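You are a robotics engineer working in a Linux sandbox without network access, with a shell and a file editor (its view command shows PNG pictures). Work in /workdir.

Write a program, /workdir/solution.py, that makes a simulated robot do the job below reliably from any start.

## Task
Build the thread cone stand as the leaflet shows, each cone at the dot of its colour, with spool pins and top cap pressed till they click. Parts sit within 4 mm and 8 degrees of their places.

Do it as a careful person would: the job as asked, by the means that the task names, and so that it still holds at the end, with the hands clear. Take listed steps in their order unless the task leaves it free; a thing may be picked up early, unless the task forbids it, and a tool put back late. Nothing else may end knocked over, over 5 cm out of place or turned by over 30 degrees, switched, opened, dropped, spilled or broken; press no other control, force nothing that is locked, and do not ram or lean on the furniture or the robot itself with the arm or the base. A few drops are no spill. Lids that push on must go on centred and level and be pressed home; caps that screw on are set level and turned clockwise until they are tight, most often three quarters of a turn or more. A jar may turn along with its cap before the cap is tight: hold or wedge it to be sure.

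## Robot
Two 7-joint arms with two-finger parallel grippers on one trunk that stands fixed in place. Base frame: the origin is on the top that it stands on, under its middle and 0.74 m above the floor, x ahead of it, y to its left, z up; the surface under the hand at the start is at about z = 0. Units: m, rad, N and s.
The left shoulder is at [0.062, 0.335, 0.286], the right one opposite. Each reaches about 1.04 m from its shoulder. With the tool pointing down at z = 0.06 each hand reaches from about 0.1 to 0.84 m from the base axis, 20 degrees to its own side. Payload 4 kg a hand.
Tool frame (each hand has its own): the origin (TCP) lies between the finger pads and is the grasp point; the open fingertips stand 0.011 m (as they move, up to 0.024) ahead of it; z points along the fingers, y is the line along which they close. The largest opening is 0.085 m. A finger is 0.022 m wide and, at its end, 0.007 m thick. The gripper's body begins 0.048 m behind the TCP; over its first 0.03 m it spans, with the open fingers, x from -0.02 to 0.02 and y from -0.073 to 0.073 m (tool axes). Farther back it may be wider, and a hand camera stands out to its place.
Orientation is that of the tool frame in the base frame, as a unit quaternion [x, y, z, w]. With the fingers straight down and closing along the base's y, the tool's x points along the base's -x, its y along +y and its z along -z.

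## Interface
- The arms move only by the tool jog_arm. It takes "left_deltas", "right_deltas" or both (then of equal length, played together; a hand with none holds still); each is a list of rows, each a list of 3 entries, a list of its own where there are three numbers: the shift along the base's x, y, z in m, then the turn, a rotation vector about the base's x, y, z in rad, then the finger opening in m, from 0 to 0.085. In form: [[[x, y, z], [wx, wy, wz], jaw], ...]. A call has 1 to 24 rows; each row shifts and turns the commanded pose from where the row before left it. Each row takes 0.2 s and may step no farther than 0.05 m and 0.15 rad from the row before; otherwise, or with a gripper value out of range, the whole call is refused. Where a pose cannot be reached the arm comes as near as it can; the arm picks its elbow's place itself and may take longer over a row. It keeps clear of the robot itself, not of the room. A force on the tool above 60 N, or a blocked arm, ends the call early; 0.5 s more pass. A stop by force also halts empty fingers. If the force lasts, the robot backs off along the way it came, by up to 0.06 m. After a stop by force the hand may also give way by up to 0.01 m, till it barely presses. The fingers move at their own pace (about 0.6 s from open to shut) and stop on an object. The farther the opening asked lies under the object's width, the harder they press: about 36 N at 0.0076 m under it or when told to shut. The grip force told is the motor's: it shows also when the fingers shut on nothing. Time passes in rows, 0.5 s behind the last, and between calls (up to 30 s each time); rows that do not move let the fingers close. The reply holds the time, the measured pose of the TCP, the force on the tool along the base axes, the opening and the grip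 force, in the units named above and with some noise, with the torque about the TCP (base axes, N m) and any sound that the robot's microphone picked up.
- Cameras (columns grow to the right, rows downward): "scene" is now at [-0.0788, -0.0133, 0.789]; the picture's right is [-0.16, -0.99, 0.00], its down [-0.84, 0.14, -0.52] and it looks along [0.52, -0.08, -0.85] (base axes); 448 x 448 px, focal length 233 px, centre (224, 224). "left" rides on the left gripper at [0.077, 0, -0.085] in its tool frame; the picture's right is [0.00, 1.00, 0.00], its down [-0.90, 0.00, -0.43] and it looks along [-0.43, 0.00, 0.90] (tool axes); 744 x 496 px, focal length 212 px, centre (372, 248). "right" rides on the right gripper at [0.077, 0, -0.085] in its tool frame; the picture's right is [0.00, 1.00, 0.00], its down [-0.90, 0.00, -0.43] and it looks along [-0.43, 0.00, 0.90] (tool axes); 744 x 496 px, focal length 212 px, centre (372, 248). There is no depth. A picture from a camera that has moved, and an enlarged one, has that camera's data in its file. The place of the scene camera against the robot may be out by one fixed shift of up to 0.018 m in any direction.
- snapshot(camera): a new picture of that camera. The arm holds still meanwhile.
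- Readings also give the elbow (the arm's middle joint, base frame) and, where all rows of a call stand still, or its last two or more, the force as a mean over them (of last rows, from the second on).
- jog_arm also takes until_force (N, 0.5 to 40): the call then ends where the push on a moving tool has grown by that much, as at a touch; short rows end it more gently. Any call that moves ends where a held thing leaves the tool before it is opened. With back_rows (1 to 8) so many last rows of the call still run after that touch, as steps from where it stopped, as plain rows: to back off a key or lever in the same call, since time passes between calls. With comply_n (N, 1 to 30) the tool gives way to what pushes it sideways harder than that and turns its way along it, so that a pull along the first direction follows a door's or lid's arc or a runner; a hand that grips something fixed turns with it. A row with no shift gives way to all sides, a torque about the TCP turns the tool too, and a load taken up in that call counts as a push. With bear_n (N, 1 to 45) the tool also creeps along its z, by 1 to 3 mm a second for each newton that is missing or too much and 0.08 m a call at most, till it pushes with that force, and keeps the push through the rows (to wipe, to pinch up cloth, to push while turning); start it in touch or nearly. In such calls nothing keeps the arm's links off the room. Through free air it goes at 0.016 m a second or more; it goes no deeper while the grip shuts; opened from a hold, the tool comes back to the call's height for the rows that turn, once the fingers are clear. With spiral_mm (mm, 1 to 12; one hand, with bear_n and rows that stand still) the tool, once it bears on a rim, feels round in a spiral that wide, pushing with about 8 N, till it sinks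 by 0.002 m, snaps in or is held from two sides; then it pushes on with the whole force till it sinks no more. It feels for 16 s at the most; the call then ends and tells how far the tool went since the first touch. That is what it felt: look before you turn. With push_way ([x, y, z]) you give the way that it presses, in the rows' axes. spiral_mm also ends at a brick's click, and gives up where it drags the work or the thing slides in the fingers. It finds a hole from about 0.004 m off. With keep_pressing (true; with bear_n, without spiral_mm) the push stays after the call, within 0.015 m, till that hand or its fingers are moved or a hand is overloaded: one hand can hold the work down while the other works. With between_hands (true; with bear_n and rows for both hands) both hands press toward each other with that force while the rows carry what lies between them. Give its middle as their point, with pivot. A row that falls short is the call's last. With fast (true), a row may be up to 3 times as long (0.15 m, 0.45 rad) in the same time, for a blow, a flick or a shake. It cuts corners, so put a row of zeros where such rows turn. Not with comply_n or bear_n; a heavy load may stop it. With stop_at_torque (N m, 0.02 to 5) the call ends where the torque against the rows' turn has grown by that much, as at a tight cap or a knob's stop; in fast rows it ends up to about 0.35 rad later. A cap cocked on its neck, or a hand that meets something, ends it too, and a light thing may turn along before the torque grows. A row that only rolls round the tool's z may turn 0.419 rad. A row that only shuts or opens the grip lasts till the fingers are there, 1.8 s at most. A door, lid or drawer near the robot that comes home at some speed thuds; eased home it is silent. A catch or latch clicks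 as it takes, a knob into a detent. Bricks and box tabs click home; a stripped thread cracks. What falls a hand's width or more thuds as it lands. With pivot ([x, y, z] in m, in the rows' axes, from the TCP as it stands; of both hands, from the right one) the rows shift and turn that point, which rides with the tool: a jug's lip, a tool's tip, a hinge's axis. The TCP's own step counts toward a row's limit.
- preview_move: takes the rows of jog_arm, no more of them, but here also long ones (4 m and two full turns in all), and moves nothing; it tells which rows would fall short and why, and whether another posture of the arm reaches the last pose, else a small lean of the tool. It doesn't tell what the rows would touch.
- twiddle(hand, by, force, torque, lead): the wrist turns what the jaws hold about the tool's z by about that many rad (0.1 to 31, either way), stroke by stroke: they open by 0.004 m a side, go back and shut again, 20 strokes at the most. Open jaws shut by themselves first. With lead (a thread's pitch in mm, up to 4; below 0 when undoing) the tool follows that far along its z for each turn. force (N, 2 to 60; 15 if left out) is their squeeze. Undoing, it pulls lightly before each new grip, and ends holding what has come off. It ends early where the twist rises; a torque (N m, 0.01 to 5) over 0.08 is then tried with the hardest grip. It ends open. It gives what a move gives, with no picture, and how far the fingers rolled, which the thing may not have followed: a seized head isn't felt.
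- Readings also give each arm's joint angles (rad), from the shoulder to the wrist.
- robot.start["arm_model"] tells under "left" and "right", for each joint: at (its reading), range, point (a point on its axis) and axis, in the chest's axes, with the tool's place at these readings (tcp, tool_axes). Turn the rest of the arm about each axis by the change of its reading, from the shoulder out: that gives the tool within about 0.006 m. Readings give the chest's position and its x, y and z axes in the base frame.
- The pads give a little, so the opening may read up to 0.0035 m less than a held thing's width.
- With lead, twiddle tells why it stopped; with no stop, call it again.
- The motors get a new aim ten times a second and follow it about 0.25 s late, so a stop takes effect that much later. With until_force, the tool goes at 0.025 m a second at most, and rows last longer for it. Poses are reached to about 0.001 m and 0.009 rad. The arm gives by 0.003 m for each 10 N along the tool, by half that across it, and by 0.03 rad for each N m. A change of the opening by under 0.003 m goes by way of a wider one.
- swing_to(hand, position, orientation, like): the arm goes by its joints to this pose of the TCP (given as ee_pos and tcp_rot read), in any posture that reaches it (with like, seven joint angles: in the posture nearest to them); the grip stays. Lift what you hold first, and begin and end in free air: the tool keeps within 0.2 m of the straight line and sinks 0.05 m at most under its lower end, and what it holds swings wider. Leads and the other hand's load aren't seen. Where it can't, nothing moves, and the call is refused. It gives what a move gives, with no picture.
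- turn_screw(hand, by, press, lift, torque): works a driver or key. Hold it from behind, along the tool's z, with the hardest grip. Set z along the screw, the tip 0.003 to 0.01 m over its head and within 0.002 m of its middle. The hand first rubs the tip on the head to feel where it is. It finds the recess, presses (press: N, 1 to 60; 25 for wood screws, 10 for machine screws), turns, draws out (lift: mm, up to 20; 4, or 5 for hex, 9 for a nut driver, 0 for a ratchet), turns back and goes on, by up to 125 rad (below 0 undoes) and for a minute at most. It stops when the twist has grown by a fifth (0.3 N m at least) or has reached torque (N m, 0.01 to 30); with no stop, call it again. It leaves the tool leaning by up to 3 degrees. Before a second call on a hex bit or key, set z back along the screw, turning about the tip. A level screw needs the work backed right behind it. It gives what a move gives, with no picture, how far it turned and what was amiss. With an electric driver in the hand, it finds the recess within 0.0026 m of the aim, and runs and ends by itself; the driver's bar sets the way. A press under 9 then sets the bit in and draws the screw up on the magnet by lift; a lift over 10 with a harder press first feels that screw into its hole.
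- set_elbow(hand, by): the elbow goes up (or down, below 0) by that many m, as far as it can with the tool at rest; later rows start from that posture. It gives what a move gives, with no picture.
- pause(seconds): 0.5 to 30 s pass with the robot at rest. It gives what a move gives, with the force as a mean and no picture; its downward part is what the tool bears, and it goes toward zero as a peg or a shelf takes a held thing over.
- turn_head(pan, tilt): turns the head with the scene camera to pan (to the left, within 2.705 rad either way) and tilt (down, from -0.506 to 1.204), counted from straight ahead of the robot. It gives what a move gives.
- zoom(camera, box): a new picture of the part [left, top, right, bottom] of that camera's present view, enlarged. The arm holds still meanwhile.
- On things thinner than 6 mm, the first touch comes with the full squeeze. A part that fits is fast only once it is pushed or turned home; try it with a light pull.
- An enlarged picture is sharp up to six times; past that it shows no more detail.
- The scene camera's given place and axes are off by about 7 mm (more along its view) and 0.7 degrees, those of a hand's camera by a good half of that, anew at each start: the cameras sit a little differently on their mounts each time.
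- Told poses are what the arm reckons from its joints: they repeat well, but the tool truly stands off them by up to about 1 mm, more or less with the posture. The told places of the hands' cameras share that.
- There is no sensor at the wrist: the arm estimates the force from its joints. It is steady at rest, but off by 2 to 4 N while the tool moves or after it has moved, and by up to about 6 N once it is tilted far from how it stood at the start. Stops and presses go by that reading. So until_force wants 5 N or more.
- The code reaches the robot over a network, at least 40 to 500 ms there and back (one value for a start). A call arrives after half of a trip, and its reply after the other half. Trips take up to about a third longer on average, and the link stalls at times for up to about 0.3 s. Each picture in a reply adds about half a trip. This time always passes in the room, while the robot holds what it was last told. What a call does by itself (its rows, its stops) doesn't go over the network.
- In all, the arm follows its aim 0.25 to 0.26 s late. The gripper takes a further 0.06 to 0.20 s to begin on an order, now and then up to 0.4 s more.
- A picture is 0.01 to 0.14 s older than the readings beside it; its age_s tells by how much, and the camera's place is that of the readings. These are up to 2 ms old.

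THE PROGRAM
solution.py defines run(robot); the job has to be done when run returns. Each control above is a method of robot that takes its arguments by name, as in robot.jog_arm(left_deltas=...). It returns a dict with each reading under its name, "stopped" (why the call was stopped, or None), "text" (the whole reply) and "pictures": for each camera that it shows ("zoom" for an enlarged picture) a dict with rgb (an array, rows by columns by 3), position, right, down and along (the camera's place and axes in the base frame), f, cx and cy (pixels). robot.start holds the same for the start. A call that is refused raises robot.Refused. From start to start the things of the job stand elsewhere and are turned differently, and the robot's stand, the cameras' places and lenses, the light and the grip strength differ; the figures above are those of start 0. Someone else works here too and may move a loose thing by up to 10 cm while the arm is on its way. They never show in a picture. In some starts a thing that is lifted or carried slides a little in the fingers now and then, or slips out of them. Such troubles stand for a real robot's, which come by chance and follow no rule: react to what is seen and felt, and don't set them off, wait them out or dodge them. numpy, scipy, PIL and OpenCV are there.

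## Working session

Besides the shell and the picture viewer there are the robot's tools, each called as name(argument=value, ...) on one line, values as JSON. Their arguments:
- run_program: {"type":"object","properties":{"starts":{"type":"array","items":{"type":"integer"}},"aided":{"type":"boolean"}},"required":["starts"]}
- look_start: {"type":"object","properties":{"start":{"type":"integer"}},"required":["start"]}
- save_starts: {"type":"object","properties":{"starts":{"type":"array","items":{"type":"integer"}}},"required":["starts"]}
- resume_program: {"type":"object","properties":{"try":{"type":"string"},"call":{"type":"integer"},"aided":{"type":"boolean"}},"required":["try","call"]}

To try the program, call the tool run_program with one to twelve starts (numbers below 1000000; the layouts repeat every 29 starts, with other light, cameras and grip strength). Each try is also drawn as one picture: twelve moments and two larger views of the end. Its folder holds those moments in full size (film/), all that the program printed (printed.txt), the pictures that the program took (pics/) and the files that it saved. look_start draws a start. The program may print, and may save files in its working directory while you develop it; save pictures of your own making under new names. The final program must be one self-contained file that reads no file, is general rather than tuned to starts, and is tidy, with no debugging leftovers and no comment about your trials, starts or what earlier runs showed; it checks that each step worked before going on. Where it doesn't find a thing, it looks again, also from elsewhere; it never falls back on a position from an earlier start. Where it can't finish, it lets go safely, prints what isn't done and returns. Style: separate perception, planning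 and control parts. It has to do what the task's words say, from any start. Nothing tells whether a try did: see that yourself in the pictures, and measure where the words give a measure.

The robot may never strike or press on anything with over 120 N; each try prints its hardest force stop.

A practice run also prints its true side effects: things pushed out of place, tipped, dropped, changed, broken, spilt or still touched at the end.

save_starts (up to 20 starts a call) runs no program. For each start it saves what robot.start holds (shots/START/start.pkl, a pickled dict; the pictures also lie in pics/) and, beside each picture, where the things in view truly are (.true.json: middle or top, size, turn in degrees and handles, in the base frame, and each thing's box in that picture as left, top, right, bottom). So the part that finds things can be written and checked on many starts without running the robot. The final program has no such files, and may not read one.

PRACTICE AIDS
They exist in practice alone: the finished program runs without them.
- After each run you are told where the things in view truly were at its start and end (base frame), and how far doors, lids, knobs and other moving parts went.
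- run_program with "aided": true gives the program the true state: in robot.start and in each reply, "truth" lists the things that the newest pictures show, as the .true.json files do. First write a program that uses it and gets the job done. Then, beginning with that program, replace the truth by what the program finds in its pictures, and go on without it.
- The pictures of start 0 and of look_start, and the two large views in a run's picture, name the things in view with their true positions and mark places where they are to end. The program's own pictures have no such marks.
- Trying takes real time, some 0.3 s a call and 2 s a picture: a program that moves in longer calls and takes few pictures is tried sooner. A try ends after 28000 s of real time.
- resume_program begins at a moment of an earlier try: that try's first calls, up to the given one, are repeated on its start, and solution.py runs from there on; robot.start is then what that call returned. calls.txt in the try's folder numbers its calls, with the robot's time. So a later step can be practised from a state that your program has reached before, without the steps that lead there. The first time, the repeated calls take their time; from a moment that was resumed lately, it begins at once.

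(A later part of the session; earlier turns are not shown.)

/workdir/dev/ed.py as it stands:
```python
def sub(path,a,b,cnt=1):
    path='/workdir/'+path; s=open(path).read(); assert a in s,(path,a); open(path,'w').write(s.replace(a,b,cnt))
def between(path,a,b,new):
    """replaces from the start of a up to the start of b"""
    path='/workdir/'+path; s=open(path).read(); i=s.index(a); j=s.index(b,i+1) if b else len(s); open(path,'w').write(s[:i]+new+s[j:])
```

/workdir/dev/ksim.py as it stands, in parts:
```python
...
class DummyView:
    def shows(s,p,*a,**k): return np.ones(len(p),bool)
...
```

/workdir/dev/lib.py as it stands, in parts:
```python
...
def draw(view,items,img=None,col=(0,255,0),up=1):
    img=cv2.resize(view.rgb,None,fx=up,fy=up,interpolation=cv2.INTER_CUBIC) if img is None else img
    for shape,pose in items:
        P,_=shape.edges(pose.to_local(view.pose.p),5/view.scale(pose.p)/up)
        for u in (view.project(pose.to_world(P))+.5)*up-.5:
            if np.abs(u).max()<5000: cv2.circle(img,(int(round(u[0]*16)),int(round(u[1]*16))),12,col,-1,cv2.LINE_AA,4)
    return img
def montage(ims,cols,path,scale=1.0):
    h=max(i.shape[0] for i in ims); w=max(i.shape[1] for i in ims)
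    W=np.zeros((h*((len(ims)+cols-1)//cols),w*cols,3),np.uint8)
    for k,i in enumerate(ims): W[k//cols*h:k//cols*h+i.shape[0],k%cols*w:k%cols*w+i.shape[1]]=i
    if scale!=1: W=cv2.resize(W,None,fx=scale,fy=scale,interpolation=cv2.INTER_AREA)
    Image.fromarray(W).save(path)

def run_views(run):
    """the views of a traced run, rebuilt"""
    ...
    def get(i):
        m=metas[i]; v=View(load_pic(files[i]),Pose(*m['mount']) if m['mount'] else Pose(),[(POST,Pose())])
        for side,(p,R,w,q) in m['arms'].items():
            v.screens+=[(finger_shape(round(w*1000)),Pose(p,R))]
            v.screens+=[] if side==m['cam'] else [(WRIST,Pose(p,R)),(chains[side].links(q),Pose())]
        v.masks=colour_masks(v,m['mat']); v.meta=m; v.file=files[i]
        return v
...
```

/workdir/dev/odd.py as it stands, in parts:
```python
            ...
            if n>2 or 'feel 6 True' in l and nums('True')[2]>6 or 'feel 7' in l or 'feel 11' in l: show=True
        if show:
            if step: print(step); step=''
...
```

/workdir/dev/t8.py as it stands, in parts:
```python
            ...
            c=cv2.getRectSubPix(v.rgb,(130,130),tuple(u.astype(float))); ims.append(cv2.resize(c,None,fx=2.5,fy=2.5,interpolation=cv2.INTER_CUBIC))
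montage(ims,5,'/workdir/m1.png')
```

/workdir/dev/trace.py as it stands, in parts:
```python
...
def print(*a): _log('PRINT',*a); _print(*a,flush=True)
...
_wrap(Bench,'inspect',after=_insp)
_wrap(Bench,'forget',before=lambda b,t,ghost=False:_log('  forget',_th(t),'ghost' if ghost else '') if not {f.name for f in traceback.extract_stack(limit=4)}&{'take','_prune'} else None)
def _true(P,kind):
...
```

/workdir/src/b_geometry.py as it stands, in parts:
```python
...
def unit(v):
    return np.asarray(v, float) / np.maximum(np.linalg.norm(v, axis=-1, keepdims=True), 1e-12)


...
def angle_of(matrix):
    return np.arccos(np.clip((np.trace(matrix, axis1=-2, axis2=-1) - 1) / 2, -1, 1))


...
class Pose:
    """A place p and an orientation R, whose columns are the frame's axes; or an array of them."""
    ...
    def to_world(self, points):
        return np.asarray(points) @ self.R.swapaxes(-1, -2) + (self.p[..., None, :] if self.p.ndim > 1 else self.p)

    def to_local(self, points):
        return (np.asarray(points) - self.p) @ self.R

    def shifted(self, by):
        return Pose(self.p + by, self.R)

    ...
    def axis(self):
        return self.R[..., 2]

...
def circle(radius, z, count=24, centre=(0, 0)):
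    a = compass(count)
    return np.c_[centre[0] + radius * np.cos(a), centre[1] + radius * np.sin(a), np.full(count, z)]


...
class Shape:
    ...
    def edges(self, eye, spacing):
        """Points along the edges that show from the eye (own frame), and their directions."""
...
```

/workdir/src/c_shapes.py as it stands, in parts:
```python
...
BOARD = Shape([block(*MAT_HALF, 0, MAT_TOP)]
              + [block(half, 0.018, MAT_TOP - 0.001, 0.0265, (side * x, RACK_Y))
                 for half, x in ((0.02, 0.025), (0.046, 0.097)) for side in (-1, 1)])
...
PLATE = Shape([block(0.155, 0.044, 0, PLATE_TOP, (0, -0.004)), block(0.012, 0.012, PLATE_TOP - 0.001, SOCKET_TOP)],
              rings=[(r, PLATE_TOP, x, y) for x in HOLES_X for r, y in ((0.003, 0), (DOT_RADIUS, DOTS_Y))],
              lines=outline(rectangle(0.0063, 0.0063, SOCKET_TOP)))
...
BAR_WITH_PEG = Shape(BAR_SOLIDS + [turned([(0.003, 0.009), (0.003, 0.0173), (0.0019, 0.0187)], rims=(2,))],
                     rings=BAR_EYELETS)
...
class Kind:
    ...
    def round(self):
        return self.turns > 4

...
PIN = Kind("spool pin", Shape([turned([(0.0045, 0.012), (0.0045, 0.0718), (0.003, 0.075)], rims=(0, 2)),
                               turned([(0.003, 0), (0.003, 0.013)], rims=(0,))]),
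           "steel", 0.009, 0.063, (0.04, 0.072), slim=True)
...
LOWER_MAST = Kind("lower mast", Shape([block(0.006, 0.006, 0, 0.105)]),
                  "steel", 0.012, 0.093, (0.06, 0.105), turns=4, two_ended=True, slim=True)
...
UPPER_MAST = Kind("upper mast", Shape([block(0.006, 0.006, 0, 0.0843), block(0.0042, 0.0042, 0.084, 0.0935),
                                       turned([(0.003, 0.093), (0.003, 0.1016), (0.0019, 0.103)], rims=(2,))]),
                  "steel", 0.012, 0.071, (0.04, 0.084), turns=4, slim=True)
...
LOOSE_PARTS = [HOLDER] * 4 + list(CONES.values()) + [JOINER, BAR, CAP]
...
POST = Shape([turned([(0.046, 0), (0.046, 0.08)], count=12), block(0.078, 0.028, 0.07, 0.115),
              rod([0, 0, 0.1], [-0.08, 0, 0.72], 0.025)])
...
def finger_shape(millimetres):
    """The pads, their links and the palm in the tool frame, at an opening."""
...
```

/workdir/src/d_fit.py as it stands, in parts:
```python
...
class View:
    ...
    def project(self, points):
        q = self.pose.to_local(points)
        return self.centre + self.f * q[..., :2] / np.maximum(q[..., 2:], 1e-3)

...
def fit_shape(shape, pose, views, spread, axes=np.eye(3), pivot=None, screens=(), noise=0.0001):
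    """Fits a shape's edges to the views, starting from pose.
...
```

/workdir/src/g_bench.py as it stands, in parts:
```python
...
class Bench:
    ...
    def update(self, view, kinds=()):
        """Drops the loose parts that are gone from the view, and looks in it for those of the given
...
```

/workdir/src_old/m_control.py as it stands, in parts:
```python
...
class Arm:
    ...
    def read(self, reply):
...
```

```bash
cd /workdir && python3 dev/odd.py 017_start17; python3 dev/odd.py 017_start3
```

```text
##### 017_start17
  [52s c48] survey cpu 14.0 board [0.6195 0.0549 0. ] 0.006 scene [11.8 -31.7 -16.3] ['yellow cone', 'red cone', 'green cone', 'blue cone']
[162s c120] == STEP cone holder -0.118
  [179s c133] jog_arm {} ['stopped in row 1 (right hand): the held thing left the tool; the commanded pose is now the measured one']
  [180s c134] PRINT Trouble: the cone holder slipped out of the fingers.
[180s c134] == STEP cone holder -0.118
  [183s c137] view_of [0.54 0.19 0.02] v44
[267s c197] == STEP cone holder 0.118
  [295s c217] forget yellow cone(0.853,0.185,0.061 T0 r0.73)
  [295s c217] forget yellow cone(0.853,0.185,0.061 T0 r0.73)
  [295s c217] forget red cone(0.876,0.034,0.061 T0 r0.73)
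  [295s c217] forget yellow cone(0.853,0.185,0.061 T0 r0.73)
  [295s c217] forget red cone(0.876,0.034,0.061 T0 r0.73)
  [295s c217] forget green cone(0.261,0.113,0.061 T2 r0.72)
  [295s c217] forget yellow cone(0.853,0.185,0.061 T0 r0.73)
  [295s c217] forget red cone(0.876,0.034,0.061 T0 r0.73)
  [295s c217] forget green cone(0.261,0.113,0.061 T2 r0.72)
  [295s c217] forget blue cone(0.414,0.152,0.061 T0 r0.75)
  [295s c217] forget yellow cone(0.853,0.185,0.061 T0 r0.73)
  [295s c217] forget red cone(0.876,0.034,0.061 T0 r0.73)
  [295s c217] forget green cone(0.261,0.113,0.061 T2 r0.72)
  [295s c217] forget blue cone(0.414,0.152,0.061 T0 r0.75)
  [295s c217] forget lower mast(0.594,0.150,0.058 T0 r1.00)
  [295s c217] forget yellow cone(0.853,0.185,0.061 T0 r0.73)
  [295s c217] forget red cone(0.876,0.034,0.061 T0 r0.73)
  [295s c217] forget green cone(0.261,0.113,0.061 T2 r0.72)
  [295s c217] forget blue cone(0.414,0.152,0.061 T0 r0.75)
  [295s c217] forget lower mast(0.594,0.150,0.058 T0 r1.00)
  [295s c217] forget mast joiner(0.629,0.107,0.030 T0 r0.71)
  [295s c217] forget yellow cone(0.853,0.185,0.061 T0 r0.73)
  [295s c217] forget red cone(0.876,0.034,0.061 T0 r0.73)
  [295s c217] forget green cone(0.261,0.113,0.061 T2 r0.72)
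  [295s c217] forget blue cone(0.414,0.152,0.061 T0 r0.75)
  [295s c217] forget lower mast(0.594,0.150,0.058 T0 r1.00)
  [295s c217] forget mast joiner(0.629,0.107,0.030 T0 r0.71)
  [295s c217] forget upper mast(0.644,0.150,0.057 T0 r1.00)
  [295s c217] forget yellow cone(0.853,0.185,0.061 T0 r0.73)
  [295s c217] forget red cone(0.876,0.034,0.061 T0 r0.73)
  [295s c217] forget green cone(0.261,0.113,0.061 T2 r0.72)
  [295s c217] forget blue cone(0.414,0.152,0.061 T0 r0.75)
  [295s c217] forget lower mast(0.594,0.150,0.058 T0 r1.00)
  [295s c217] forget mast joiner(0.629,0.107,0.030 T0 r0.71)
  [295s c217] forget upper mast(0.644,0.150,0.057 T0 r1.00)
  [295s c217] forget guide bar(0.620,-0.083,0.011 T0 r0.72)
  [318s c229] set_down right
[366s c257] == STEP red cone -0.048
  [386s c271] jog_arm {} ['stopped in row 7 (right hand): the held thing left the tool; the commanded pose is now the measured one']
  [388s c273] PRINT Trouble: the red cone slipped out of the fingers.
[388s c273] == STEP red cone -0.048
  [390s c276] view_of [0.82 0.04 0.02] v84
[418s c296] == STEP green cone 0.048
  [429s c304] forget green cone(0.257,0.113,0.062 T9 r0.43) ghost
  [434s c307] view_of [0.62 0.07 0.02] v95
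   [0.62 0.03 0.02] v96   [0.66 0.04 0.02] v97   [0.58 0.03 0.02] v98   [0.62 -0.01 0.02] v99   [0.66 -0. 0.02] v100   [0.58 -0.01 0.02] v101  [461s c337] fit refit yellow cone v107 d [0. 1.1 0.1] rot [0.2 -0.1 -0. ] sup 0.22 shown 1.00
  [461s c337] take False width 0.0676 q [1.4 0.6 0.2 1.6 0.2 1. -1.9]
  [470s c345] forget green cone(0.258,0.114,0.062 T11 r0.42) ghost
  [474s c348] view_of [0.62 0.07 0.02] v112
[535s c389] == STEP lower mast 0
  [548s c400] held v127 d [-3.5 0. 5. ] rot [0. -0.5 0. ] sup 0.69 TRUE-est [3.7 -0.5 -2.7] tilt 0 vs 0.6
  [551s c402] feel 6 True [-0.5 0.7 19.4] F [-0.9, 0.6, -0.6]
  [554s c403] feel 11 False [-0.5 -0.6 -4.3] F [-3.4, 2.0, 3.3]
[558s c407] == STEP mast joiner 0
  [587s c427] held v133 d [-0.9 0.4 3.9] rot [0.3 -0.1 -0.2] sup 0.80 TRUE-est [0.4 -1.6 -2. ] tilt 0 vs 0.4
  [590s c429] feel 6 True [1.1 -0.2 18.8] F [-1.2, 0.0, 2.4]
  [592s c430] feel 11 True [0.7 -0.3 18.6] F [-0.7, 1.3, 1.4]
  [596s c434] feel 6 True [1.7 0.1 18.9] F [-0.7, 0.6, 2.3]
  [598s c435] feel 11 True [1.9 -0. 18.8] F [-2.3, 0.9, 1.8]
  [603s c439] feel 6 False [0.1 1.6 -1.8] F [-2.1, 0.6, 4.6]
[606s c442] == STEP upper mast 0
  [632s c457] held v139 d [-3. -0.2 6.8] rot [-0. 0.9 0.2] sup 0.74 TRUE-est [5. 0.7 -5.6] tilt 0 vs 0.6
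[691s c503] == REVIEW
  [694s c506] fit refit upper mast v153 d [0. 0. 0.] rot [0. 0. 0.] sup 0.00 shown 0.00
  [694s c506] fit refit mast joiner v153 d [0. 0. 0.] rot [0. 0. 0.] sup 0.00 shown 0.00
  [698s c509] fit refit upper mast v154 d [0. 0. 0.] rot [0. 0. 0.] sup 0.00 shown 0.00
  [698s c509] fit refit mast joiner v154 d [0. 0. 0.] rot [0. 0. 0.] sup 0.00 shown 0.00
  [713s c518] PRINT The stand is built.
  [713s c518] end, cpu 96
##### 017_start3
  [62s c48] survey cpu 13.7 board [0.3556 0.0305 0. ] -1.574 scene [-22.4 34.9 14.1] ['yellow cone', 'red cone', 'green cone', 'blue cone']
[62s c48] == STEP spool pin -0.118
  [92s c61] feel 6 True [0.4 0. 10.9] F [-1.8, -0.1, -0.4]
[123s c82] == STEP spool pin 0.048
  [141s c96] feel 6 True [0.1 -0.2 10.6] F [-2.2, 0.1, -0.3]
[148s c100] == STEP spool pin 0.118
  [165s c113] feel 6 True [0.3 -0.2 10.9] F [-2.2, 0.7, 0.6]
[172s c117] == STEP cone holder -0.118
  [193s c127] preview: right hand would fall short: row 8, 9, 10, 11, 12 (row 8: the arm would meet the other arm; short by 0.004 m and 0.052 rad; another posture of the ar
  [204s c130] jog_arm {} ['right hand out of reach, approached as far as the arm can: row 14 (row 14: the arm would meet the other arm; short by 0.007 m and 0.0 rad)']
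  [204s c130] PRINT Trouble: the right arm did not get through: it fell short.
[204s c130] == STEP cone holder -0.118
  [204s c131] preview: right hand would fall short: row 2 (row 2: the arm would meet the other arm; short by 0.004 m and 0.0 rad; another posture of the arm reaches the las
[304s c191] == STEP cone holder 0.118
  [352s c216] forget yellow cone(0.410,-0.195,0.061 T0 r0.73)
  [352s c216] forget yellow cone(0.410,-0.195,0.061 T0 r0.73)
  [352s c216] forget red cone(0.390,-0.296,0.061 T0 r0.78)
  [352s c216] forget yellow cone(0.410,-0.195,0.061 T0 r0.73)
  [352s c216] forget red cone(0.390,-0.296,0.061 T0 r0.78)
  [352s c216] forget green cone(0.383,0.393,0.055 T1 r0.76)
  [352s c216] forget yellow cone(0.410,-0.195,0.061 T0 r0.73)
  [352s c216] forget red cone(0.390,-0.296,0.061 T0 r0.78)
  [352s c216] forget green cone(0.383,0.393,0.055 T1 r0.76)
  [352s c216] forget blue cone(0.498,0.265,0.062 T0 r0.74)
  [352s c216] forget yellow cone(0.410,-0.195,0.061 T0 r0.73)
  [352s c216] forget red cone(0.390,-0.296,0.061 T0 r0.78)
  [352s c216] forget green cone(0.383,0.393,0.055 T1 r0.76)
  [352s c216] forget blue cone(0.498,0.265,0.062 T0 r0.74)
  [352s c216] forget lower mast(0.451,0.055,0.058 T0 r1.00)
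  [352s c216] forget yellow cone(0.410,-0.195,0.061 T0 r0.73)
  [352s c216] forget red cone(0.390,-0.296,0.061 T0 r0.78)
  [352s c216] forget green cone(0.383,0.393,0.055 T1 r0.76)
  [352s c216] forget blue cone(0.498,0.265,0.062 T0 r0.74)
  [352s c216] forget lower mast(0.451,0.055,0.058 T0 r1.00)
  [352s c216] forget mast joiner(0.146,0.154,0.024 T2 r0.81)
  [352s c216] forget yellow cone(0.410,-0.195,0.061 T0 r0.73)
  [352s c216] forget red cone(0.390,-0.296,0.061 T0 r0.78)
  [352s c216] forget green cone(0.383,0.393,0.055 T1 r0.76)
  [352s c216] forget blue cone(0.498,0.265,0.062 T0 r0.74)
  [352s c216] forget lower mast(0.451,0.055,0.058 T0 r1.00)
  [352s c216] forget mast joiner(0.146,0.154,0.024 T2 r0.81)
  [352s c216] forget upper mast(0.451,0.005,0.057 T0 r1.00)
  [352s c216] forget yellow cone(0.410,-0.195,0.061 T0 r0.73)
  [352s c216] forget red cone(0.390,-0.296,0.061 T0 r0.78)
  [352s c216] forget green cone(0.383,0.393,0.055 T1 r0.76)
  [352s c216] forget blue cone(0.498,0.265,0.062 T0 r0.74)
  [352s c216] forget lower mast(0.451,0.055,0.058 T0 r1.00)
  [352s c216] forget mast joiner(0.146,0.154,0.024 T2 r0.81)
  [352s c216] forget upper mast(0.451,0.005,0.057 T0 r1.00)
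  [352s c216] forget guide bar(0.225,0.123,0.011 T0 r0.73)
[660s c411] == REVIEW
  [662s c414] fit refit upper mast v112 d [0. 0. 0.] rot [0. 0. 0.] sup 0.00 shown 0.00
  [662s c414] fit refit mast joiner v112 d [0. 0. 0.] rot [0. 0. 0.] sup 0.00 shown 0.00
  [667s c417] fit refit upper mast v113 d [0. 0. 0.] rot [0. 0. 0.] sup 0.00 shown 0.00
  [667s c417] fit refit mast joiner v113 d [0. 0. 0.] rot [0. 0. 0.] sup 0.00 shown 0.00
  [679s c424] PRINT The stand is built.
  [679s c424] end, cpu 69
```

```bash
cd /workdir/dev && python3 - <<'E'
from ed import *
sub('dev/trace.py',"&{'take','_prune'}","&{'take','_prune','after'}")
sub('dev/odd.py',"        if show:","        if 'forget' in l and last and 'forget' in last and l.split(']')[0]==last.split(']')[0] or 'shown 0.00' in l: show=False\n        if show:")
E
cat > mix.py <<'E'
"""mix.py RUN:view[r] ... : crops round the fitted things"""
from lib import *
S={x.name:x.shape for x in [PIN,LOWER_MAST,UPPER_MAST]+LOOSE_PARTS}; S.update(plate=PLATE,board=BOARD,peg=BAR_WITH_PEG)
ims=[]
for a in sys.argv[1:]:
    run,a=a.split(':'); get,metas,fits=run_views(run); n=int(a.rstrip('r')); v=get(n); img=v.rgb.copy()
    F=[f for f in fits if f[0]==n]
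    if not a.endswith('r'):
        for f in F[:1]: draw(v,[(S[f[2]],Pose(f[5],f[6]))],img)
    c=int(np.clip(v.project(Pose(F[0][5],F[0][6]).to_world(S[F[0][2]].middle))[0],190,554)) if F else 372
    img=img[:,c-190:c+190].copy(); cv2.putText(img,run[-7:]+':'+a,(5,22),0,0.6,(255,255,0),2); ims.append(img)
montage(ims,4,'/workdir/m1.png')
E
timeout 100 python3 mix.py 017_start11:108r 017_start11:108 017_start11:109r 017_start11:109 017_start17:127r 017_start17:127 017_start17:139r 017_start17:139; grep -h "choose.*mast(" ../runs/017*/log.txt | cut -c1-170
```

```text
[401s c281]   choose lower mast(0.450,-0.095,0.058 T0 r1.00) insp left cost 0.4 pitch 12 tooltilt 12 open 0.032 hold [ -3.6   0.  109.8]  cpu 0.7
[454s c319]   choose upper mast(0.450,-0.145,0.057 T0 r1.00) insp left cost 0.0 pitch 0 tooltilt 0 open 0.032 hold [ 0.   0.  83.2]  cpu 0.3
[646s c382]   choose lower mast(0.452,0.005,0.058 T0 r1.00) insp left cost 0.2 pitch 0 tooltilt 0 open 0.032 hold [  0.    0.  113.9]  cpu 0.4
[756s c465]   choose lower mast(0.210,-0.050,0.059 T0 r1.00)  left cost 0.2 pitch 0 tooltilt 0 open 0.032 hold [  0.    0.  113.9]  cpu 0.3
[758s c469]   choose lower mast(0.211,-0.051,0.055 T0 r0.89) insp left cost 0.2 pitch 0 tooltilt 0 open 0.032 hold [  0.    0.  113.9]  cpu 0.3
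[812s c506]   choose upper mast(0.451,-0.045,0.057 T0 r1.00) insp left cost 0.0 pitch 0 tooltilt 0 open 0.032 hold [ 0.   0.  83.2]  cpu 0.3
[586s c379]   choose lower mast(0.450,0.105,0.058 T0 r1.00) insp left cost 0.2 pitch 0 tooltilt 0 open 0.032 hold [  0.    0.  113.9]  cpu 0.3
[664s c428]   choose upper mast(0.450,0.055,0.057 T0 r1.00) insp right cost 0.0 pitch 0 tooltilt 0 open 0.032 hold [ 0.   0.  83.2]  cpu 0.3
[535s c389]   choose lower mast(0.594,0.150,0.058 T0 r1.00) insp right cost 1.2 pitch -24 tooltilt 24 open 0.032 hold [  1.5   0.  111.2]  cpu 0.5
[606s c442]   choose upper mast(0.644,0.150,0.057 T0 r1.00) insp right cost 1.5 pitch -24 tooltilt 24 open 0.032 hold [ 5.   0.  82.1]  cpu 0.3
[501s c304]   choose lower mast(0.451,0.055,0.058 T0 r1.00) insp left cost 0.1 pitch 0 tooltilt 0 open 0.032 hold [  0.    0.  110.2]  cpu 0.4
[568s c348]   choose upper mast(0.451,0.005,0.057 T0 r1.00) insp right cost 0.0 pitch 0 tooltilt 0 open 0.032 hold [ 0.   0.  83.2]  cpu 0.2
```

View /workdir/m1.png

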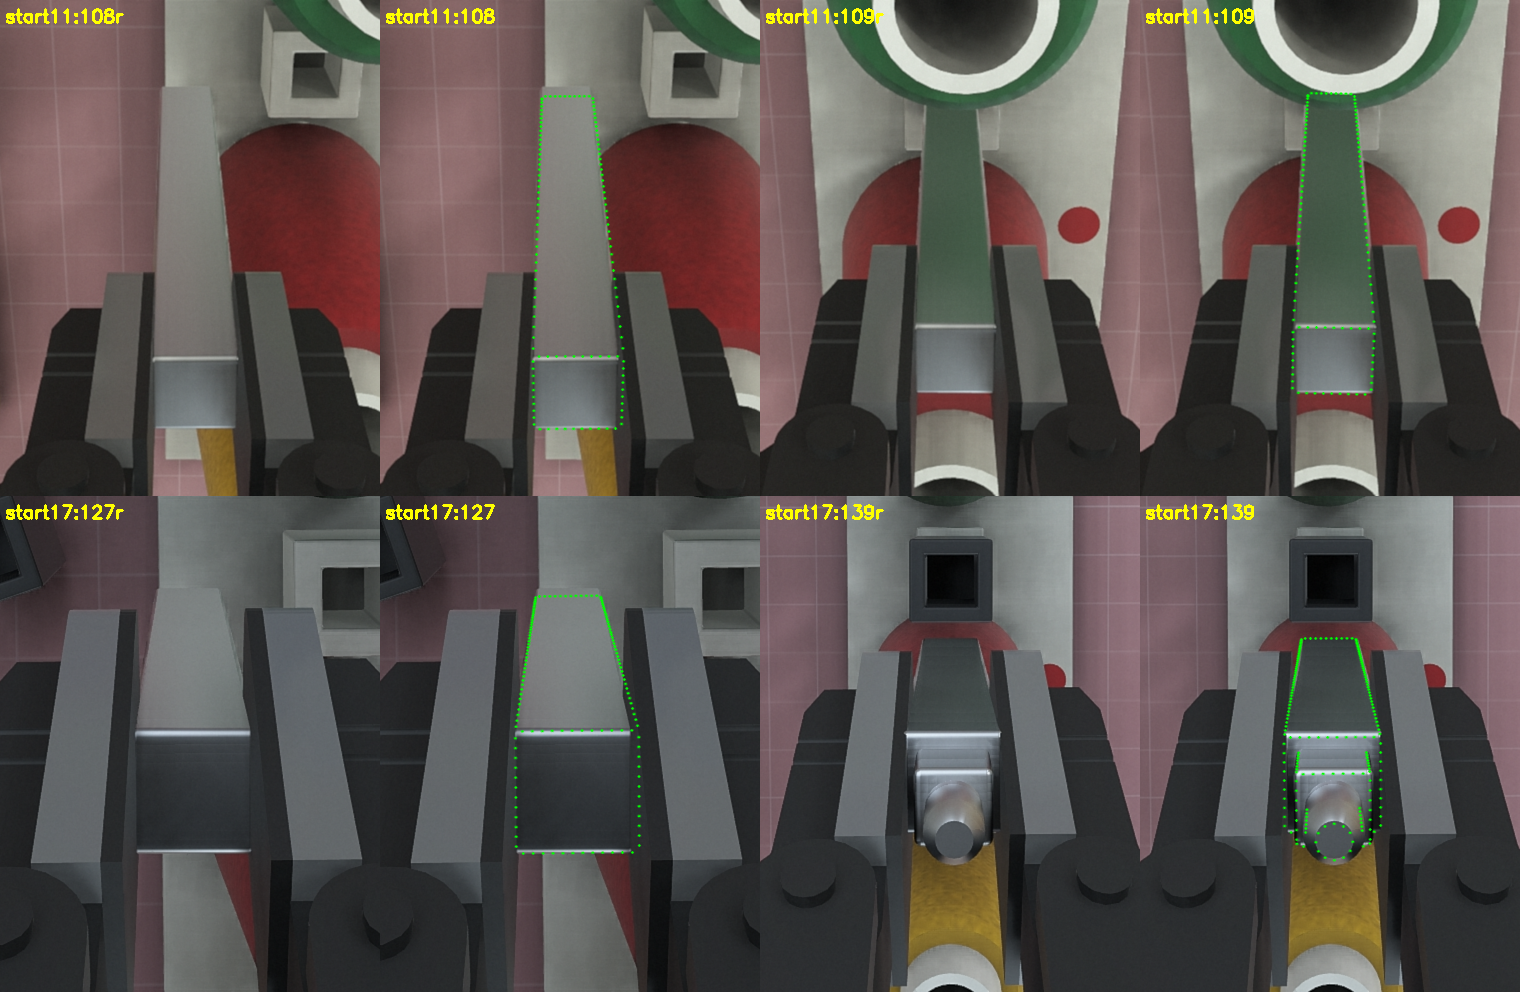

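```bash
cd /workdir/dev && cat > heldset.py <<'E'
exec(open('/workdir/dev/lib.py').read())
import re
KINDS={x.name:x for x in [PIN,LOWER_MAST,UPPER_MAST]+LOOSE_PARTS}
def held_cases(runs,shrink=1):
    for run in runs:
        get,metas,fits=run_views(run); last=None
        for i,f in enumerate(fits):
            if f[1]!='held': 
                if f[1] in('refit','confirm','install'): last=None
                continue
            if last: continue
            last=1
            v=get(f[0]); m=v.meta; p,R,w,q=m['arms'][m['cam']]; kind=KINDS[f[2]]; tool=Pose(p,R)
            v.screens=[(POST,Pose()),(finger_shape(round(w*1000)-shrink),tool)]
            pose=Pose(f[3],f[4]); c=Pose(f[5],f[6]).to_world(kind.shape.middle)
            L=[t for t in m['truth'] if kind.name.split()[-1] in t[0]]
            t=min(L,key=lambda t:np.linalg.norm(t[1]-c))[1] if L else None
            yield f'{run[-7:]}:{f[0]}',v,kind,pose,tool,Pose(f[5],f[6]),(t if t is not None and np.linalg.norm(t-c)<0.03 else None)
def frame(tool):
    closing=tool.R[:,1]; down=-unit(Z-closing*closing[2]); return np.c_[np.cross(closing,down),closing,down]
RUNS=[os.path.basename(r) for r in sorted(glob.glob('/workdir/runs/017*'))+['/workdir/runs/013_start1']]
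if __name__=='__main__':
    S={}
    for name,v,kind,pose,tool,old,t in held_cases(RUNS):
        if t is None: continue
        A=frame(tool); S.setdefault(kind.name.split()[-1] if 'cone'==kind.name[-4:] else kind.name,[]).append(np.r_[(t-pose.to_world(kind.shape.middle))@A,(t-old.to_world(kind.shape.middle))@A]*1000)
    for k,a in S.items():
        a=np.array(a); print(k,len(a),'true-prior med',np.median(a[:,:3],0).round(1),'p85',np.percentile(np.abs(a[:,:3]),85,axis=0).round(1),'max',np.abs(a[:,:3]).max(0).round(1),'| true-fit med',np.median(a[:,3:],0).round(1),'p85',np.percentile(np.abs(a[:,3:]),85,axis=0).round(1),'max',np.abs(a[:,3:]).max(0).round(1))
E
timeout 300 python3 heldset.py; grep -h "take True" ../runs/017_start{0,11,17}/log.txt | awk '{printf "%s ", $6}'
```

```text
spool pin 28 true-prior med [ 0.1 -0.1  0.2] p85 [1.1 0.6 0.7] max [1.6 1.  1.1] | true-fit med [ 0.3 -0.  -0.2] p85 [1.3 1.  0.9] max [ 2.9  1.6 13.4]
cone holder 24 true-prior med [ 0.2 -0.  -0.9] p85 [1.2 0.5 1.3] max [1.3 0.7 2.3] | true-fit med [ 0.3 -0.2 -0.6] p85 [0.9 1.1 0.9] max [2.5 1.7 1.1]
cone 24 true-prior med [ 0.1  0.  -0.2] p85 [1.1 0.7 0.8] max [ 2.3  1.3 14.1] | true-fit med [ 0.3 -0.  -0.3] p85 [0.9 0.9 0.6] max [1.7 1.8 0.7]
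lower mast 7 true-prior med [ 0.5 -0.1 -0.5] p85 [1.5 0.5 2.1] max [1.7 1.  3.3] | true-fit med [ 1.1 -0.5 -1.5] p85 [2.6 0.8 3.6] max [2.9 1.2 4. ]
mast joiner 6 true-prior med [ 0.8 -0.3 -1.7] p85 [1.4 0.7 2. ] max [1.4 1.1 2.3] | true-fit med [ 1.2 -0.8 -2.2] p85 [1.8 1.2 2.5] max [2.2 1.6 2.8]
upper mast 6 true-prior med [0.4 0.  0.3] p85 [1.4 0.5 0.5] max [1.5 0.6 0.5] | true-fit med [ 1.3 -0.  -1.1] p85 [1.9 0.8 2.9] max [2.4 1.1 7.1]
guide bar 7 true-prior med [0.2 0.  0.3] p85 [0.7 0.4 0.6] max [1.3 0.6 0.7] | true-fit med [ 0.5  0.  -0.5] p85 [1.  0.9 0.6] max [1.1 1.2 0.7]
top cap 7 true-prior med [ 1.2 -0.3 -2. ] p85 [1.6 0.8 2.4] max [1.8 0.9 2.5] | true-fit med [ 1.3 -0.  -0.9] p85 [1.5 1.1 2. ] max [2.8 1.2 2.5]
0.009 0.009 0.009 0.009 0.0378 0.0382 0.0398 0.0398 0.0472 0.0468 0.0472 0.0472 0.0121 0.0199 0.0121 0.0218 0.0215 0.0215 0.0215 0.0087 0.0087 0.0087 0.0087 0.0384 0.0389 0.0368 0.04 0.0161 0.0467 0.0471 0.0471 0.0467 0.012 0.012 0.02 0.012 0.0221 0.0221 0.0088 0.0088 0.0088 0.0088 0.0396 0.038 0.0392 0.0384 0.022 0.0472 0.0468 0.0468 0.0464 0.0472 0.012 0.02 0.012 0.022 0.0216 
```

```bash
cd /workdir/dev && cat > t13.py <<'E'
exec(open('heldset.py').read().split("if __name__")[0])
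def hyp(view,kind,pose,tool):
    A=frame(tool); pivot=tool.to_world(0.012*Z); closing=A[:,1]
    turns=[0.003,0.003,0] if kind is PIN else [0.004,0.006,0.006]
    out=[('stay',fit_shape(kind.shape,pose,[view],[0.0006,0.0004,0]+turns,A,pivot))]
    for way in [A[:,2]]+[tool.axis]*int(tool.axis@A[:,2]<0.99):
        B=np.c_[np.cross(closing,way),closing,way]
        out+=[('slid',fit_shape(kind.shape,pose.shifted(s*way),[view],[0,0.0004,0.001]+turns,B,pivot)) for s in np.arange(0.004,0.026,0.003)]
    out+=[('tip',fit_shape(kind.shape,st,[view],[0.002,0.0005,0.004,0.004,0.08,0.02],A,pivot)) for st in (pose,pose.shifted(0.01*A[:,2]))]
    return out
rng=np.random.default_rng(0); R=[]
for name,v,kind,pose,tool,old,t in held_cases(RUNS,int(sys.argv[1])):
    A=frame(tool); row=dict(name=name,kind=kind.name,pitch=np.degrees(np.arccos(-tool.axis[2])))
    for tag,sh in (('no',0*Z),('down',rng.uniform(0.006,0.018)*A[:,2]),('tool',rng.uniform(0.006,0.018)*tool.axis)):
        if tag=='tool' and row['pitch']<8: continue
        c=pose.to_world(kind.shape.middle)
        row[tag]=[(h,f.support,f.shown,(f.pose.to_world(kind.shape.middle)-c)@A*1000,np.degrees(angle_of(f.pose.R@pose.R.T)),np.linalg.norm(f.pose.p-pose.p+sh)*1000) for h,f in hyp(v,kind,pose.shifted(-sh),tool)]
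    R.append(row)
pickle.dump(R,open(f'held{sys.argv[1]}.pkl','wb'))
E
export OMP_NUM_THREADS=1; (timeout 560 python3 t13.py 0 & timeout 560 python3 t13.py 1; wait)
cat > t14.py <<'E'
import pickle,numpy as np,sys
np.set_printoptions(precision=1,suppress=True)
for sh in (0,1):
    R=pickle.load(open(f'held{sh}.pkl','rb')); print('shrink',sh); S={}
    for r in R:
        for tag in ('no','down','tool'):
            if tag not in r or r['name'] in SKIP if (SKIP:=()) else tag not in r: continue
            good=[h for h in r[tag] if np.abs(h[3][0])<1.6 and abs(h[3][2])<3.5 and h[0]!='tip']; bad=[h for h in r[tag] if (np.abs(h[3][0])>=1.6 or abs(h[3][2])>=3.5)]
            g=max([h[1] for h in good if tag!='no' or h[0]=='stay'],default=0)
            S.setdefault((r['kind'].split()[-1],tag),[]).append((g,g-max([h[1] for h in bad if h[0]!='tip'],default=0),g-max([h[1] for h in bad if h[0]=='tip'],default=0)))
    for k,a in S.items():
        a=np.array(a); print(k,len(a),'sup',np.sort(a[:,0])[[0,1,len(a)//2]].round(2).tolist() if len(a)>1 else a[:,0],'margin',np.sort(a[:,1])[:3].round(2).tolist(),'vs tip',np.sort(a[:,2])[:3].round(2).tolist())
E
python3 t14.py
```

```text
shrink 0
('pin', 'no') 28 sup [0.37, 0.43, 0.63] margin [-0.1, 0.12, 0.16] vs tip [-0.29, -0.1, -0.04]
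('pin', 'down') 28 sup [0.43, 0.47, 0.61] margin [-0.06, 0.04, 0.06] vs tip [-0.08, 0.04, 0.06]
('holder', 'no') 24 sup [0.0, 0.0, 0.65] margin [-0.72, -0.51, -0.39] vs tip [-0.72, -0.29, -0.24]
('holder', 'down') 24 sup [0.46, 0.47, 0.65] margin [0.11, 0.21, 0.25] vs tip [-0.25, 0.22, 0.24]
('holder', 'tool') 12 sup [0.38, 0.58, 0.66] margin [0.02, 0.09, 0.1] vs tip [0.35, 0.38, 0.38]
('cone', 'no') 24 sup [0.2, 0.62, 0.77] margin [-0.6, 0.27, 0.38] vs tip [-0.6, 0.62, 0.66]
('cone', 'down') 24 sup [0.21, 0.27, 0.73] margin [-0.58, -0.1, 0.01] vs tip [-0.13, 0.04, 0.23]
('mast', 'no') 13 sup [0.53, 0.54, 0.67] margin [-0.12, -0.06, 0.0] vs tip [-0.17, -0.15, -0.12]
('mast', 'down') 13 sup [0.52, 0.54, 0.67] margin [-0.14, -0.12, -0.09] vs tip [-0.15, -0.12, -0.05]
('mast', 'tool') 3 sup [0.57, 0.65, 0.65] margin [0.02, 0.13, 0.19] vs tip [-0.03, 0.13, 0.21]
('joiner', 'no') 6 sup [0.0, 0.65, 0.77] margin [-0.49, 0.21, 0.24] vs tip [-0.8, 0.1, 0.16]
('joiner', 'down') 6 sup [0.65, 0.7, 0.75] margin [0.22, 0.23, 0.24] vs tip [-0.1, 0.28, 0.3]
('bar', 'no') 7 sup [0.75, 0.8, 0.83] margin [0.26, 0.28, 0.29] vs tip [0.09, 0.75, 0.8]
('bar', 'down') 7 sup [0.77, 0.78, 0.82] margin [0.13, 0.13, 0.2] vs tip [0.03, 0.24, 0.27]
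('cap', 'no') 9 sup [0.32, 0.35, 0.67] margin [0.01, 0.07, 0.09] vs tip [-0.09, -0.0, 0.06]
('cap', 'down') 9 sup [0.39, 0.55, 0.69] margin [-0.25, 0.05, 0.23] vs tip [-0.3, -0.01, 0.18]
('cap', 'tool') 5 sup [0.29, 0.54, 0.57] margin [-0.28, 0.07, 0.19] vs tip [-0.16, -0.01, 0.13]
('bar', 'tool') 4 sup [0.78, 0.78, 0.82] margin [0.2, 0.2, 0.21] vs tip [0.78, 0.78, 0.82]
('pin', 'tool') 5 sup [0.44, 0.51, 0.55] margin [0.02, 0.04, 0.06] vs tip [0.03, 0.05, 0.13]
('cone', 'tool') 6 sup [0.39, 0.41, 0.76] margin [-0.0, 0.02, 0.31] vs tip [-0.06, 0.17, 0.7]
('joiner', 'tool') 1 sup [0.8] margin [0.2] vs tip [0.77]
shrink 1
('pin', 'no') 28 sup [0.36, 0.41, 0.61] margin [-0.13, 0.15, 0.18] vs tip [-0.31, -0.09, 0.06]
('pin', 'down') 28 sup [0.35, 0.41, 0.61] margin [-0.16, -0.05, 0.11] vs tip [-0.3, -0.08, 0.07]
('holder', 'no') 24 sup [0.0, 0.0, 0.67] margin [-0.72, -0.5, -0.35] vs tip [-0.72, -0.29, -0.22]
('holder', 'down') 24 sup [0.46, 0.47, 0.66] margin [0.16, 0.21, 0.25] vs tip [-0.25, 0.11, 0.27]
('holder', 'tool') 12 sup [0.35, 0.58, 0.69] margin [-0.03, 0.06, 0.09] vs tip [0.35, 0.35, 0.44]
('cone', 'no') 24 sup [0.22, 0.62, 0.77] margin [-0.59, 0.29, 0.39] vs tip [-0.59, 0.62, 0.66]
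('cone', 'down') 24 sup [0.21, 0.27, 0.73] margin [-0.59, -0.12, 0.01] vs tip [-0.14, 0.04, 0.24]
('mast', 'no') 13 sup [0.47, 0.54, 0.74] margin [-0.19, -0.06, 0.0] vs tip [-0.23, -0.18, -0.15]
('mast', 'down') 13 sup [0.55, 0.58, 0.71] margin [-0.17, -0.14, -0.07] vs tip [-0.17, -0.12, -0.08]
('mast', 'tool') 3 sup [0.58, 0.65, 0.65] margin [0.02, 0.12, 0.29] vs tip [-0.13, 0.09, 0.31]
('joiner', 'no') 6 sup [0.0, 0.68, 0.8] margin [-0.53, 0.2, 0.26] vs tip [-0.8, 0.12, 0.17]
('joiner', 'down') 6 sup [0.71, 0.74, 0.78] margin [0.24, 0.26, 0.27] vs tip [-0.07, 0.32, 0.38]
('bar', 'no') 7 sup [0.76, 0.82, 0.83] margin [0.27, 0.29, 0.29] vs tip [0.09, 0.76, 0.82]
('bar', 'down') 7 sup [0.77, 0.79, 0.82] margin [0.13, 0.14, 0.22] vs tip [0.04, 0.27, 0.37]
('cap', 'no') 9 sup [0.33, 0.34, 0.62] margin [0.07, 0.08, 0.1] vs tip [-0.08, -0.04, 0.05]
('cap', 'down') 9 sup [0.26, 0.56, 0.67] margin [-0.33, 0.05, 0.25] vs tip [-0.37, 0.13, 0.22]
('cap', 'tool') 5 sup [0.22, 0.55, 0.57] margin [-0.35, 0.07, 0.21] vs tip [-0.25, -0.06, 0.03]
('bar', 'tool') 4 sup [0.79, 0.8, 0.83] margin [0.21, 0.21, 0.22] vs tip [0.79, 0.8, 0.83]
('pin', 'tool') 5 sup [0.37, 0.4, 0.5] margin [-0.17, 0.0, 0.09] vs tip [-0.18, 0.08, 0.1]
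('cone', 'tool') 6 sup [0.39, 0.41, 0.76] margin [-0.0, 0.05, 0.26] vs tip [-0.07, 0.17, 0.65]
('joiner', 'tool') 1 sup [0.8] margin [0.15] vs tip [0.78]/workdir/dev/t13.py:13: RuntimeWarning: invalid value encountered in arccos
  A=frame(tool); row=dict(name=name,kind=kind.name,pitch=np.degrees(np.arccos(-tool.axis[2])))
/workdir/dev/t13.py:13: RuntimeWarning: invalid value encountered in arccos
  A=frame(tool); row=dict(name=name,kind=kind.name,pitch=np.degrees(np.arccos(-tool.axis[2])))
```

```bash
cd /workdir/dev && cat > t15.py <<'E'
exec(open('t13.py').read().split("rng=")[0])
R=pickle.load(open('held1.pkl','rb')); ims=[]
for r in R:
    if r['kind'].split()[-1] in('mast','pin','cap'):
        st=r['no'][0]; b=max(r['no'][1:],key=lambda h:h[1])
        if b[1]>st[1]-0.02: print(r['name'],r['kind'],f"p{r['pitch']:.0f} stay {st[1]:.2f} {st[3].round(1)} | {b[0]} {b[1]:.2f} {b[3].round(1)} rot {b[4]:.1f}")
want=sys.argv[1:]
for name,v,kind,pose,tool,old,t in held_cases(RUNS):
    if name in want:
        f=hyp(v,kind,pose,tool)[0][1]; img=v.rgb.copy(); big=cv2.resize(img,None,fx=2,fy=2,interpolation=cv2.INTER_CUBIC)
        P,_=kind.shape.edges(f.pose.to_local(v.pose.p),0.002); W=f.pose.to_world(P); ok=v.shows(W)
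        U=(v.project(W)+.5)*2-.5
        for u,o in zip(U,ok): cv2.circle(big,(int(u[0]*16),int(u[1]*16)),20,(0,255,0) if o else (255,0,0),-1,cv2.LINE_AA,4)
        c=int(U[:,0].mean()); y=int(max(0,U[:,1].min()-30)); ims.append(big[y:y+800,c-150:c+150])
montage(ims,5,'/workdir/m1.png')
E
timeout 200 python3 t15.py tart11:108 start11:108 start17:127 start17:139 _start0:85 start13:106 start12:36 2>&1 | cut -c1-150; python3 -c "
import pickle;print([r['name'] for r in pickle.load(open('held1.pkl','rb')) if 'mast'==r['kind'][-4:]])"
```

```text
_start0:24 spool pin p0 stay 0.77 [-0.  -0.3  0. ] | tip 0.79 [ 0.3 -0.3 -0.5] rot 0.8
_start0:32 spool pin p0 stay 0.68 [-0.1  0.5  0. ] | tip 0.72 [-0.4  0.5  0.2] rot 0.8
_start0:36 spool pin p0 stay 0.71 [-1.   0.4  0. ] | tip 0.73 [-0.7  0.5 -0.6] rot 0.6
_start0:89 lower mast p12 stay 0.63 [-0.4  0.7 -0. ] | tip 0.79 [-3.3  0.8  2.9] rot 1.1
_start0:99 upper mast p0 stay 0.75 [-0.4  0.6  0. ] | tip 0.77 [-1.4  0.6  1.3] rot 0.5
_start0:111 top cap p45 stay 0.33 [-0.2 -0.4 -0. ] | tip 0.82 [-0.3 -0.7 -0.7] rot 0.8
_start0:116 top cap p35 stay 0.62 [ 0.6 -0.3 -0. ] | tip 0.66 [ 1.  -0.1  5.9] rot 0.6
_start0:121 top cap p45 stay 0.52 [ 1.3 -0.7 -0. ] | tip 0.61 [-1.9 -0.9  1.3] rot 2.5
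start11:24 spool pin p0 stay 0.79 [0.5 1.4 0. ] | tip 0.80 [0.  1.4 0.7] rot 0.2
start11:28 spool pin p0 stay 0.54 [0.4 1.3 0. ] | tip 0.57 [0.1 1.3 0.2] rot 0.5
start11:32 spool pin p0 stay 0.78 [-0.3  1.  -0. ] | tip 0.79 [-0.5  1.   0.2] rot 0.2
start11:36 spool pin p0 stay 0.73 [ 0.4  0.3 -0. ] | tip 0.75 [ 0.6  0.3 -0.4] rot 0.7
start11:108 lower mast p0 stay 0.54 [-0.3  0.4 -0. ] | tip 0.72 [-2.7  0.5  4.2] rot 1.2
start11:127 lower mast p0 stay 0.63 [-0.4  0.5 -0. ] | tip 0.65 [ 0.1  0.4 -0.8] rot 1.6
start11:137 upper mast p0 stay 0.77 [ 0.2  0.  -0. ] | tip 0.84 [-1.   0.1  1.7] rot 0.5
start11:149 top cap p0 stay 0.72 [-0.3 -0.2 -0. ] | tip 0.73 [-0.1 -0.2 -0.2] rot 0.9
start12:24 spool pin p0 stay 0.56 [-0.6 -1.1 -0. ] | tip 0.56 [-0.3 -1.1 -0.5] rot 0.5
start12:28 spool pin p0 stay 0.61 [-0.9 -0.6 -0. ] | tip 0.62 [-1.1 -0.7  0.2] rot 0.3
start12:32 spool pin p12 stay 0.47 [ 0.3 -0.9 -0. ] | tip 0.51 [-0.5 -0.9  1.6] rot 0.2
start12:36 spool pin p24 stay 0.36 [-0.2 -0.7 -0. ] | tip 0.67 [-2.2 -1.  20. ] rot 2.3
start13:24 spool pin p0 stay 0.61 [-0.6  0.2  0. ] | tip 0.63 [-0.6  0.2 -0.2] rot 0.6
start13:28 spool pin p0 stay 0.54 [ 0.5  0.4 -0. ] | tip 0.58 [0.2 0.4 0.3] rot 0.6
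start13:32 spool pin p0 stay 0.50 [-0.  -0.1 -0. ] | tip 0.52 [-0.2 -0.1 -0. ] rot 0.5
start13:36 spool pin p0 stay 0.68 [-0.4  0.1 -0. ] | tip 0.71 [ 0.1  0.1 -1.1] rot 0.9
start13:116 upper mast p0 stay 0.87 [-0.  0.  0.] | tip 0.87 [-0.1  0.   0.2] rot 0.2
start13:128 top cap p0 stay 0.67 [-0.5  0.8 -0. ] | tip 0.75 [-1.   0.8  0.2] rot 4.4
start17:26 spool pin p0 stay 0.69 [-0.7  0.8 -0. ] | tip 0.70 [-0.4  0.8 -0.4] rot 0.3
start17:30 spool pin p12 stay 0.55 [-0.2  0.5  0. ] | tip 0.65 [-1.8  0.7  1.8] rot 0.3
start17:38 spool pin p35 stay 0.81 [-0.3 -0.3 -0. ] | tip 0.81 [-0.4 -0.3  0.3] rot 0.3
start17:73 top cap p35 stay 0.34 [ 0.8 -0.5  0. ] | tip 0.62 [ 0.3 -0.4 -1.9] rot 0.7
start17:127 lower mast p24 stay 0.47 [-0.8  0.1 -0. ] | tip 0.71 [-0.8  0.   6. ] rot 0.6
start17:139 upper mast p24 stay 0.69 [ 1.  -0.1 -0. ] | tip 0.79 [ 0.4 -0.   2.8] rot 0.3
start17:151 top cap p12 stay 0.70 [ 0.6 -0.6 -0. ] | tip 0.82 [ 1.  -0.7 -1.3] rot 0.1
_start3:24 spool pin p0 stay 0.61 [ 0.2 -0.4  0. ] | tip 0.63 [-0.2 -0.4  0.4] rot 0.4
_start3:28 spool pin p0 stay 0.69 [ 0.1 -0.1 -0. ] | tip 0.71 [-0.1 -0.1  0.2] rot 0.5
_start3:32 spool pin p0 stay 0.54 [-0.3 -0.6 -0. ] | tip 0.55 [-0.1 -0.6 -0.6] rot 0.5
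_start3:36 spool pin p0 stay 0.66 [-0.2 -0.5  0. ] | tip 0.68 [-0.5 -0.5  0.2] rot 0.5
_start3:88 lower mast p0 stay 0.77 [-1.3 -0.6 -0. ] | tip 0.77 [-1.7 -0.6  0.7] rot 0.5
_start3:98 upper mast p0 stay 0.74 [-0.1  0.8 -0. ] | tip 0.74 [-1.8  0.8  2.2] rot 1.2
_start3:110 top cap p0 stay 0.65 [ 0.   0.1 -0. ] | tip 0.72 [ 0.6  0.  -1. ] rot 0.9
_start1:17 spool pin p0 stay 0.60 [-0.5 -0.3  0. ] | tip 0.66 [-0.5 -0.3 -0.3] rot 0.9
_start1:20 spool pin p0 stay 0.58 [-0.  -0.2  0. ] | tip 0.66 [-0.4 -0.2  0. ] rot 1.0
_start1:23 spool pin p0 stay 0.48 [ 0.9 -0.1 -0. ] | tip 0.48 [ 1.3 -0.1 -0.5] rot 0.0
_start1:26 spool pin p0 stay 0.65 [ 0.4  0.1 -0. ] | tip 0.68 [0.1 0.1 0.3] rot 0.5
_start1:76 lower mast p0 stay 0.63 [-0.2  0.4 -0. ] | tip 0.72 [-2.3  0.5  3.2] rot 1.3
_start1:84 upper mast p0 stay 0.81 [ 0.7 -0.3 -0. ] | tip 0.88 [-0.4 -0.3  1.4] rot 0.3
_start1:94 top cap p0 stay 0.62 [-0.3 -0.1 -0. ] | tip 0.75 [-0.3 -0.1 -0.5] rot 4.0
['_start0:89', '_start0:99', 'start11:108', 'start11:127', 'start11:137', 'start13:106', 'start13:116', 'start17:127', 'start17:139', '_start3:88', '_start3:98', '_start1:76', '_start1:84']
```

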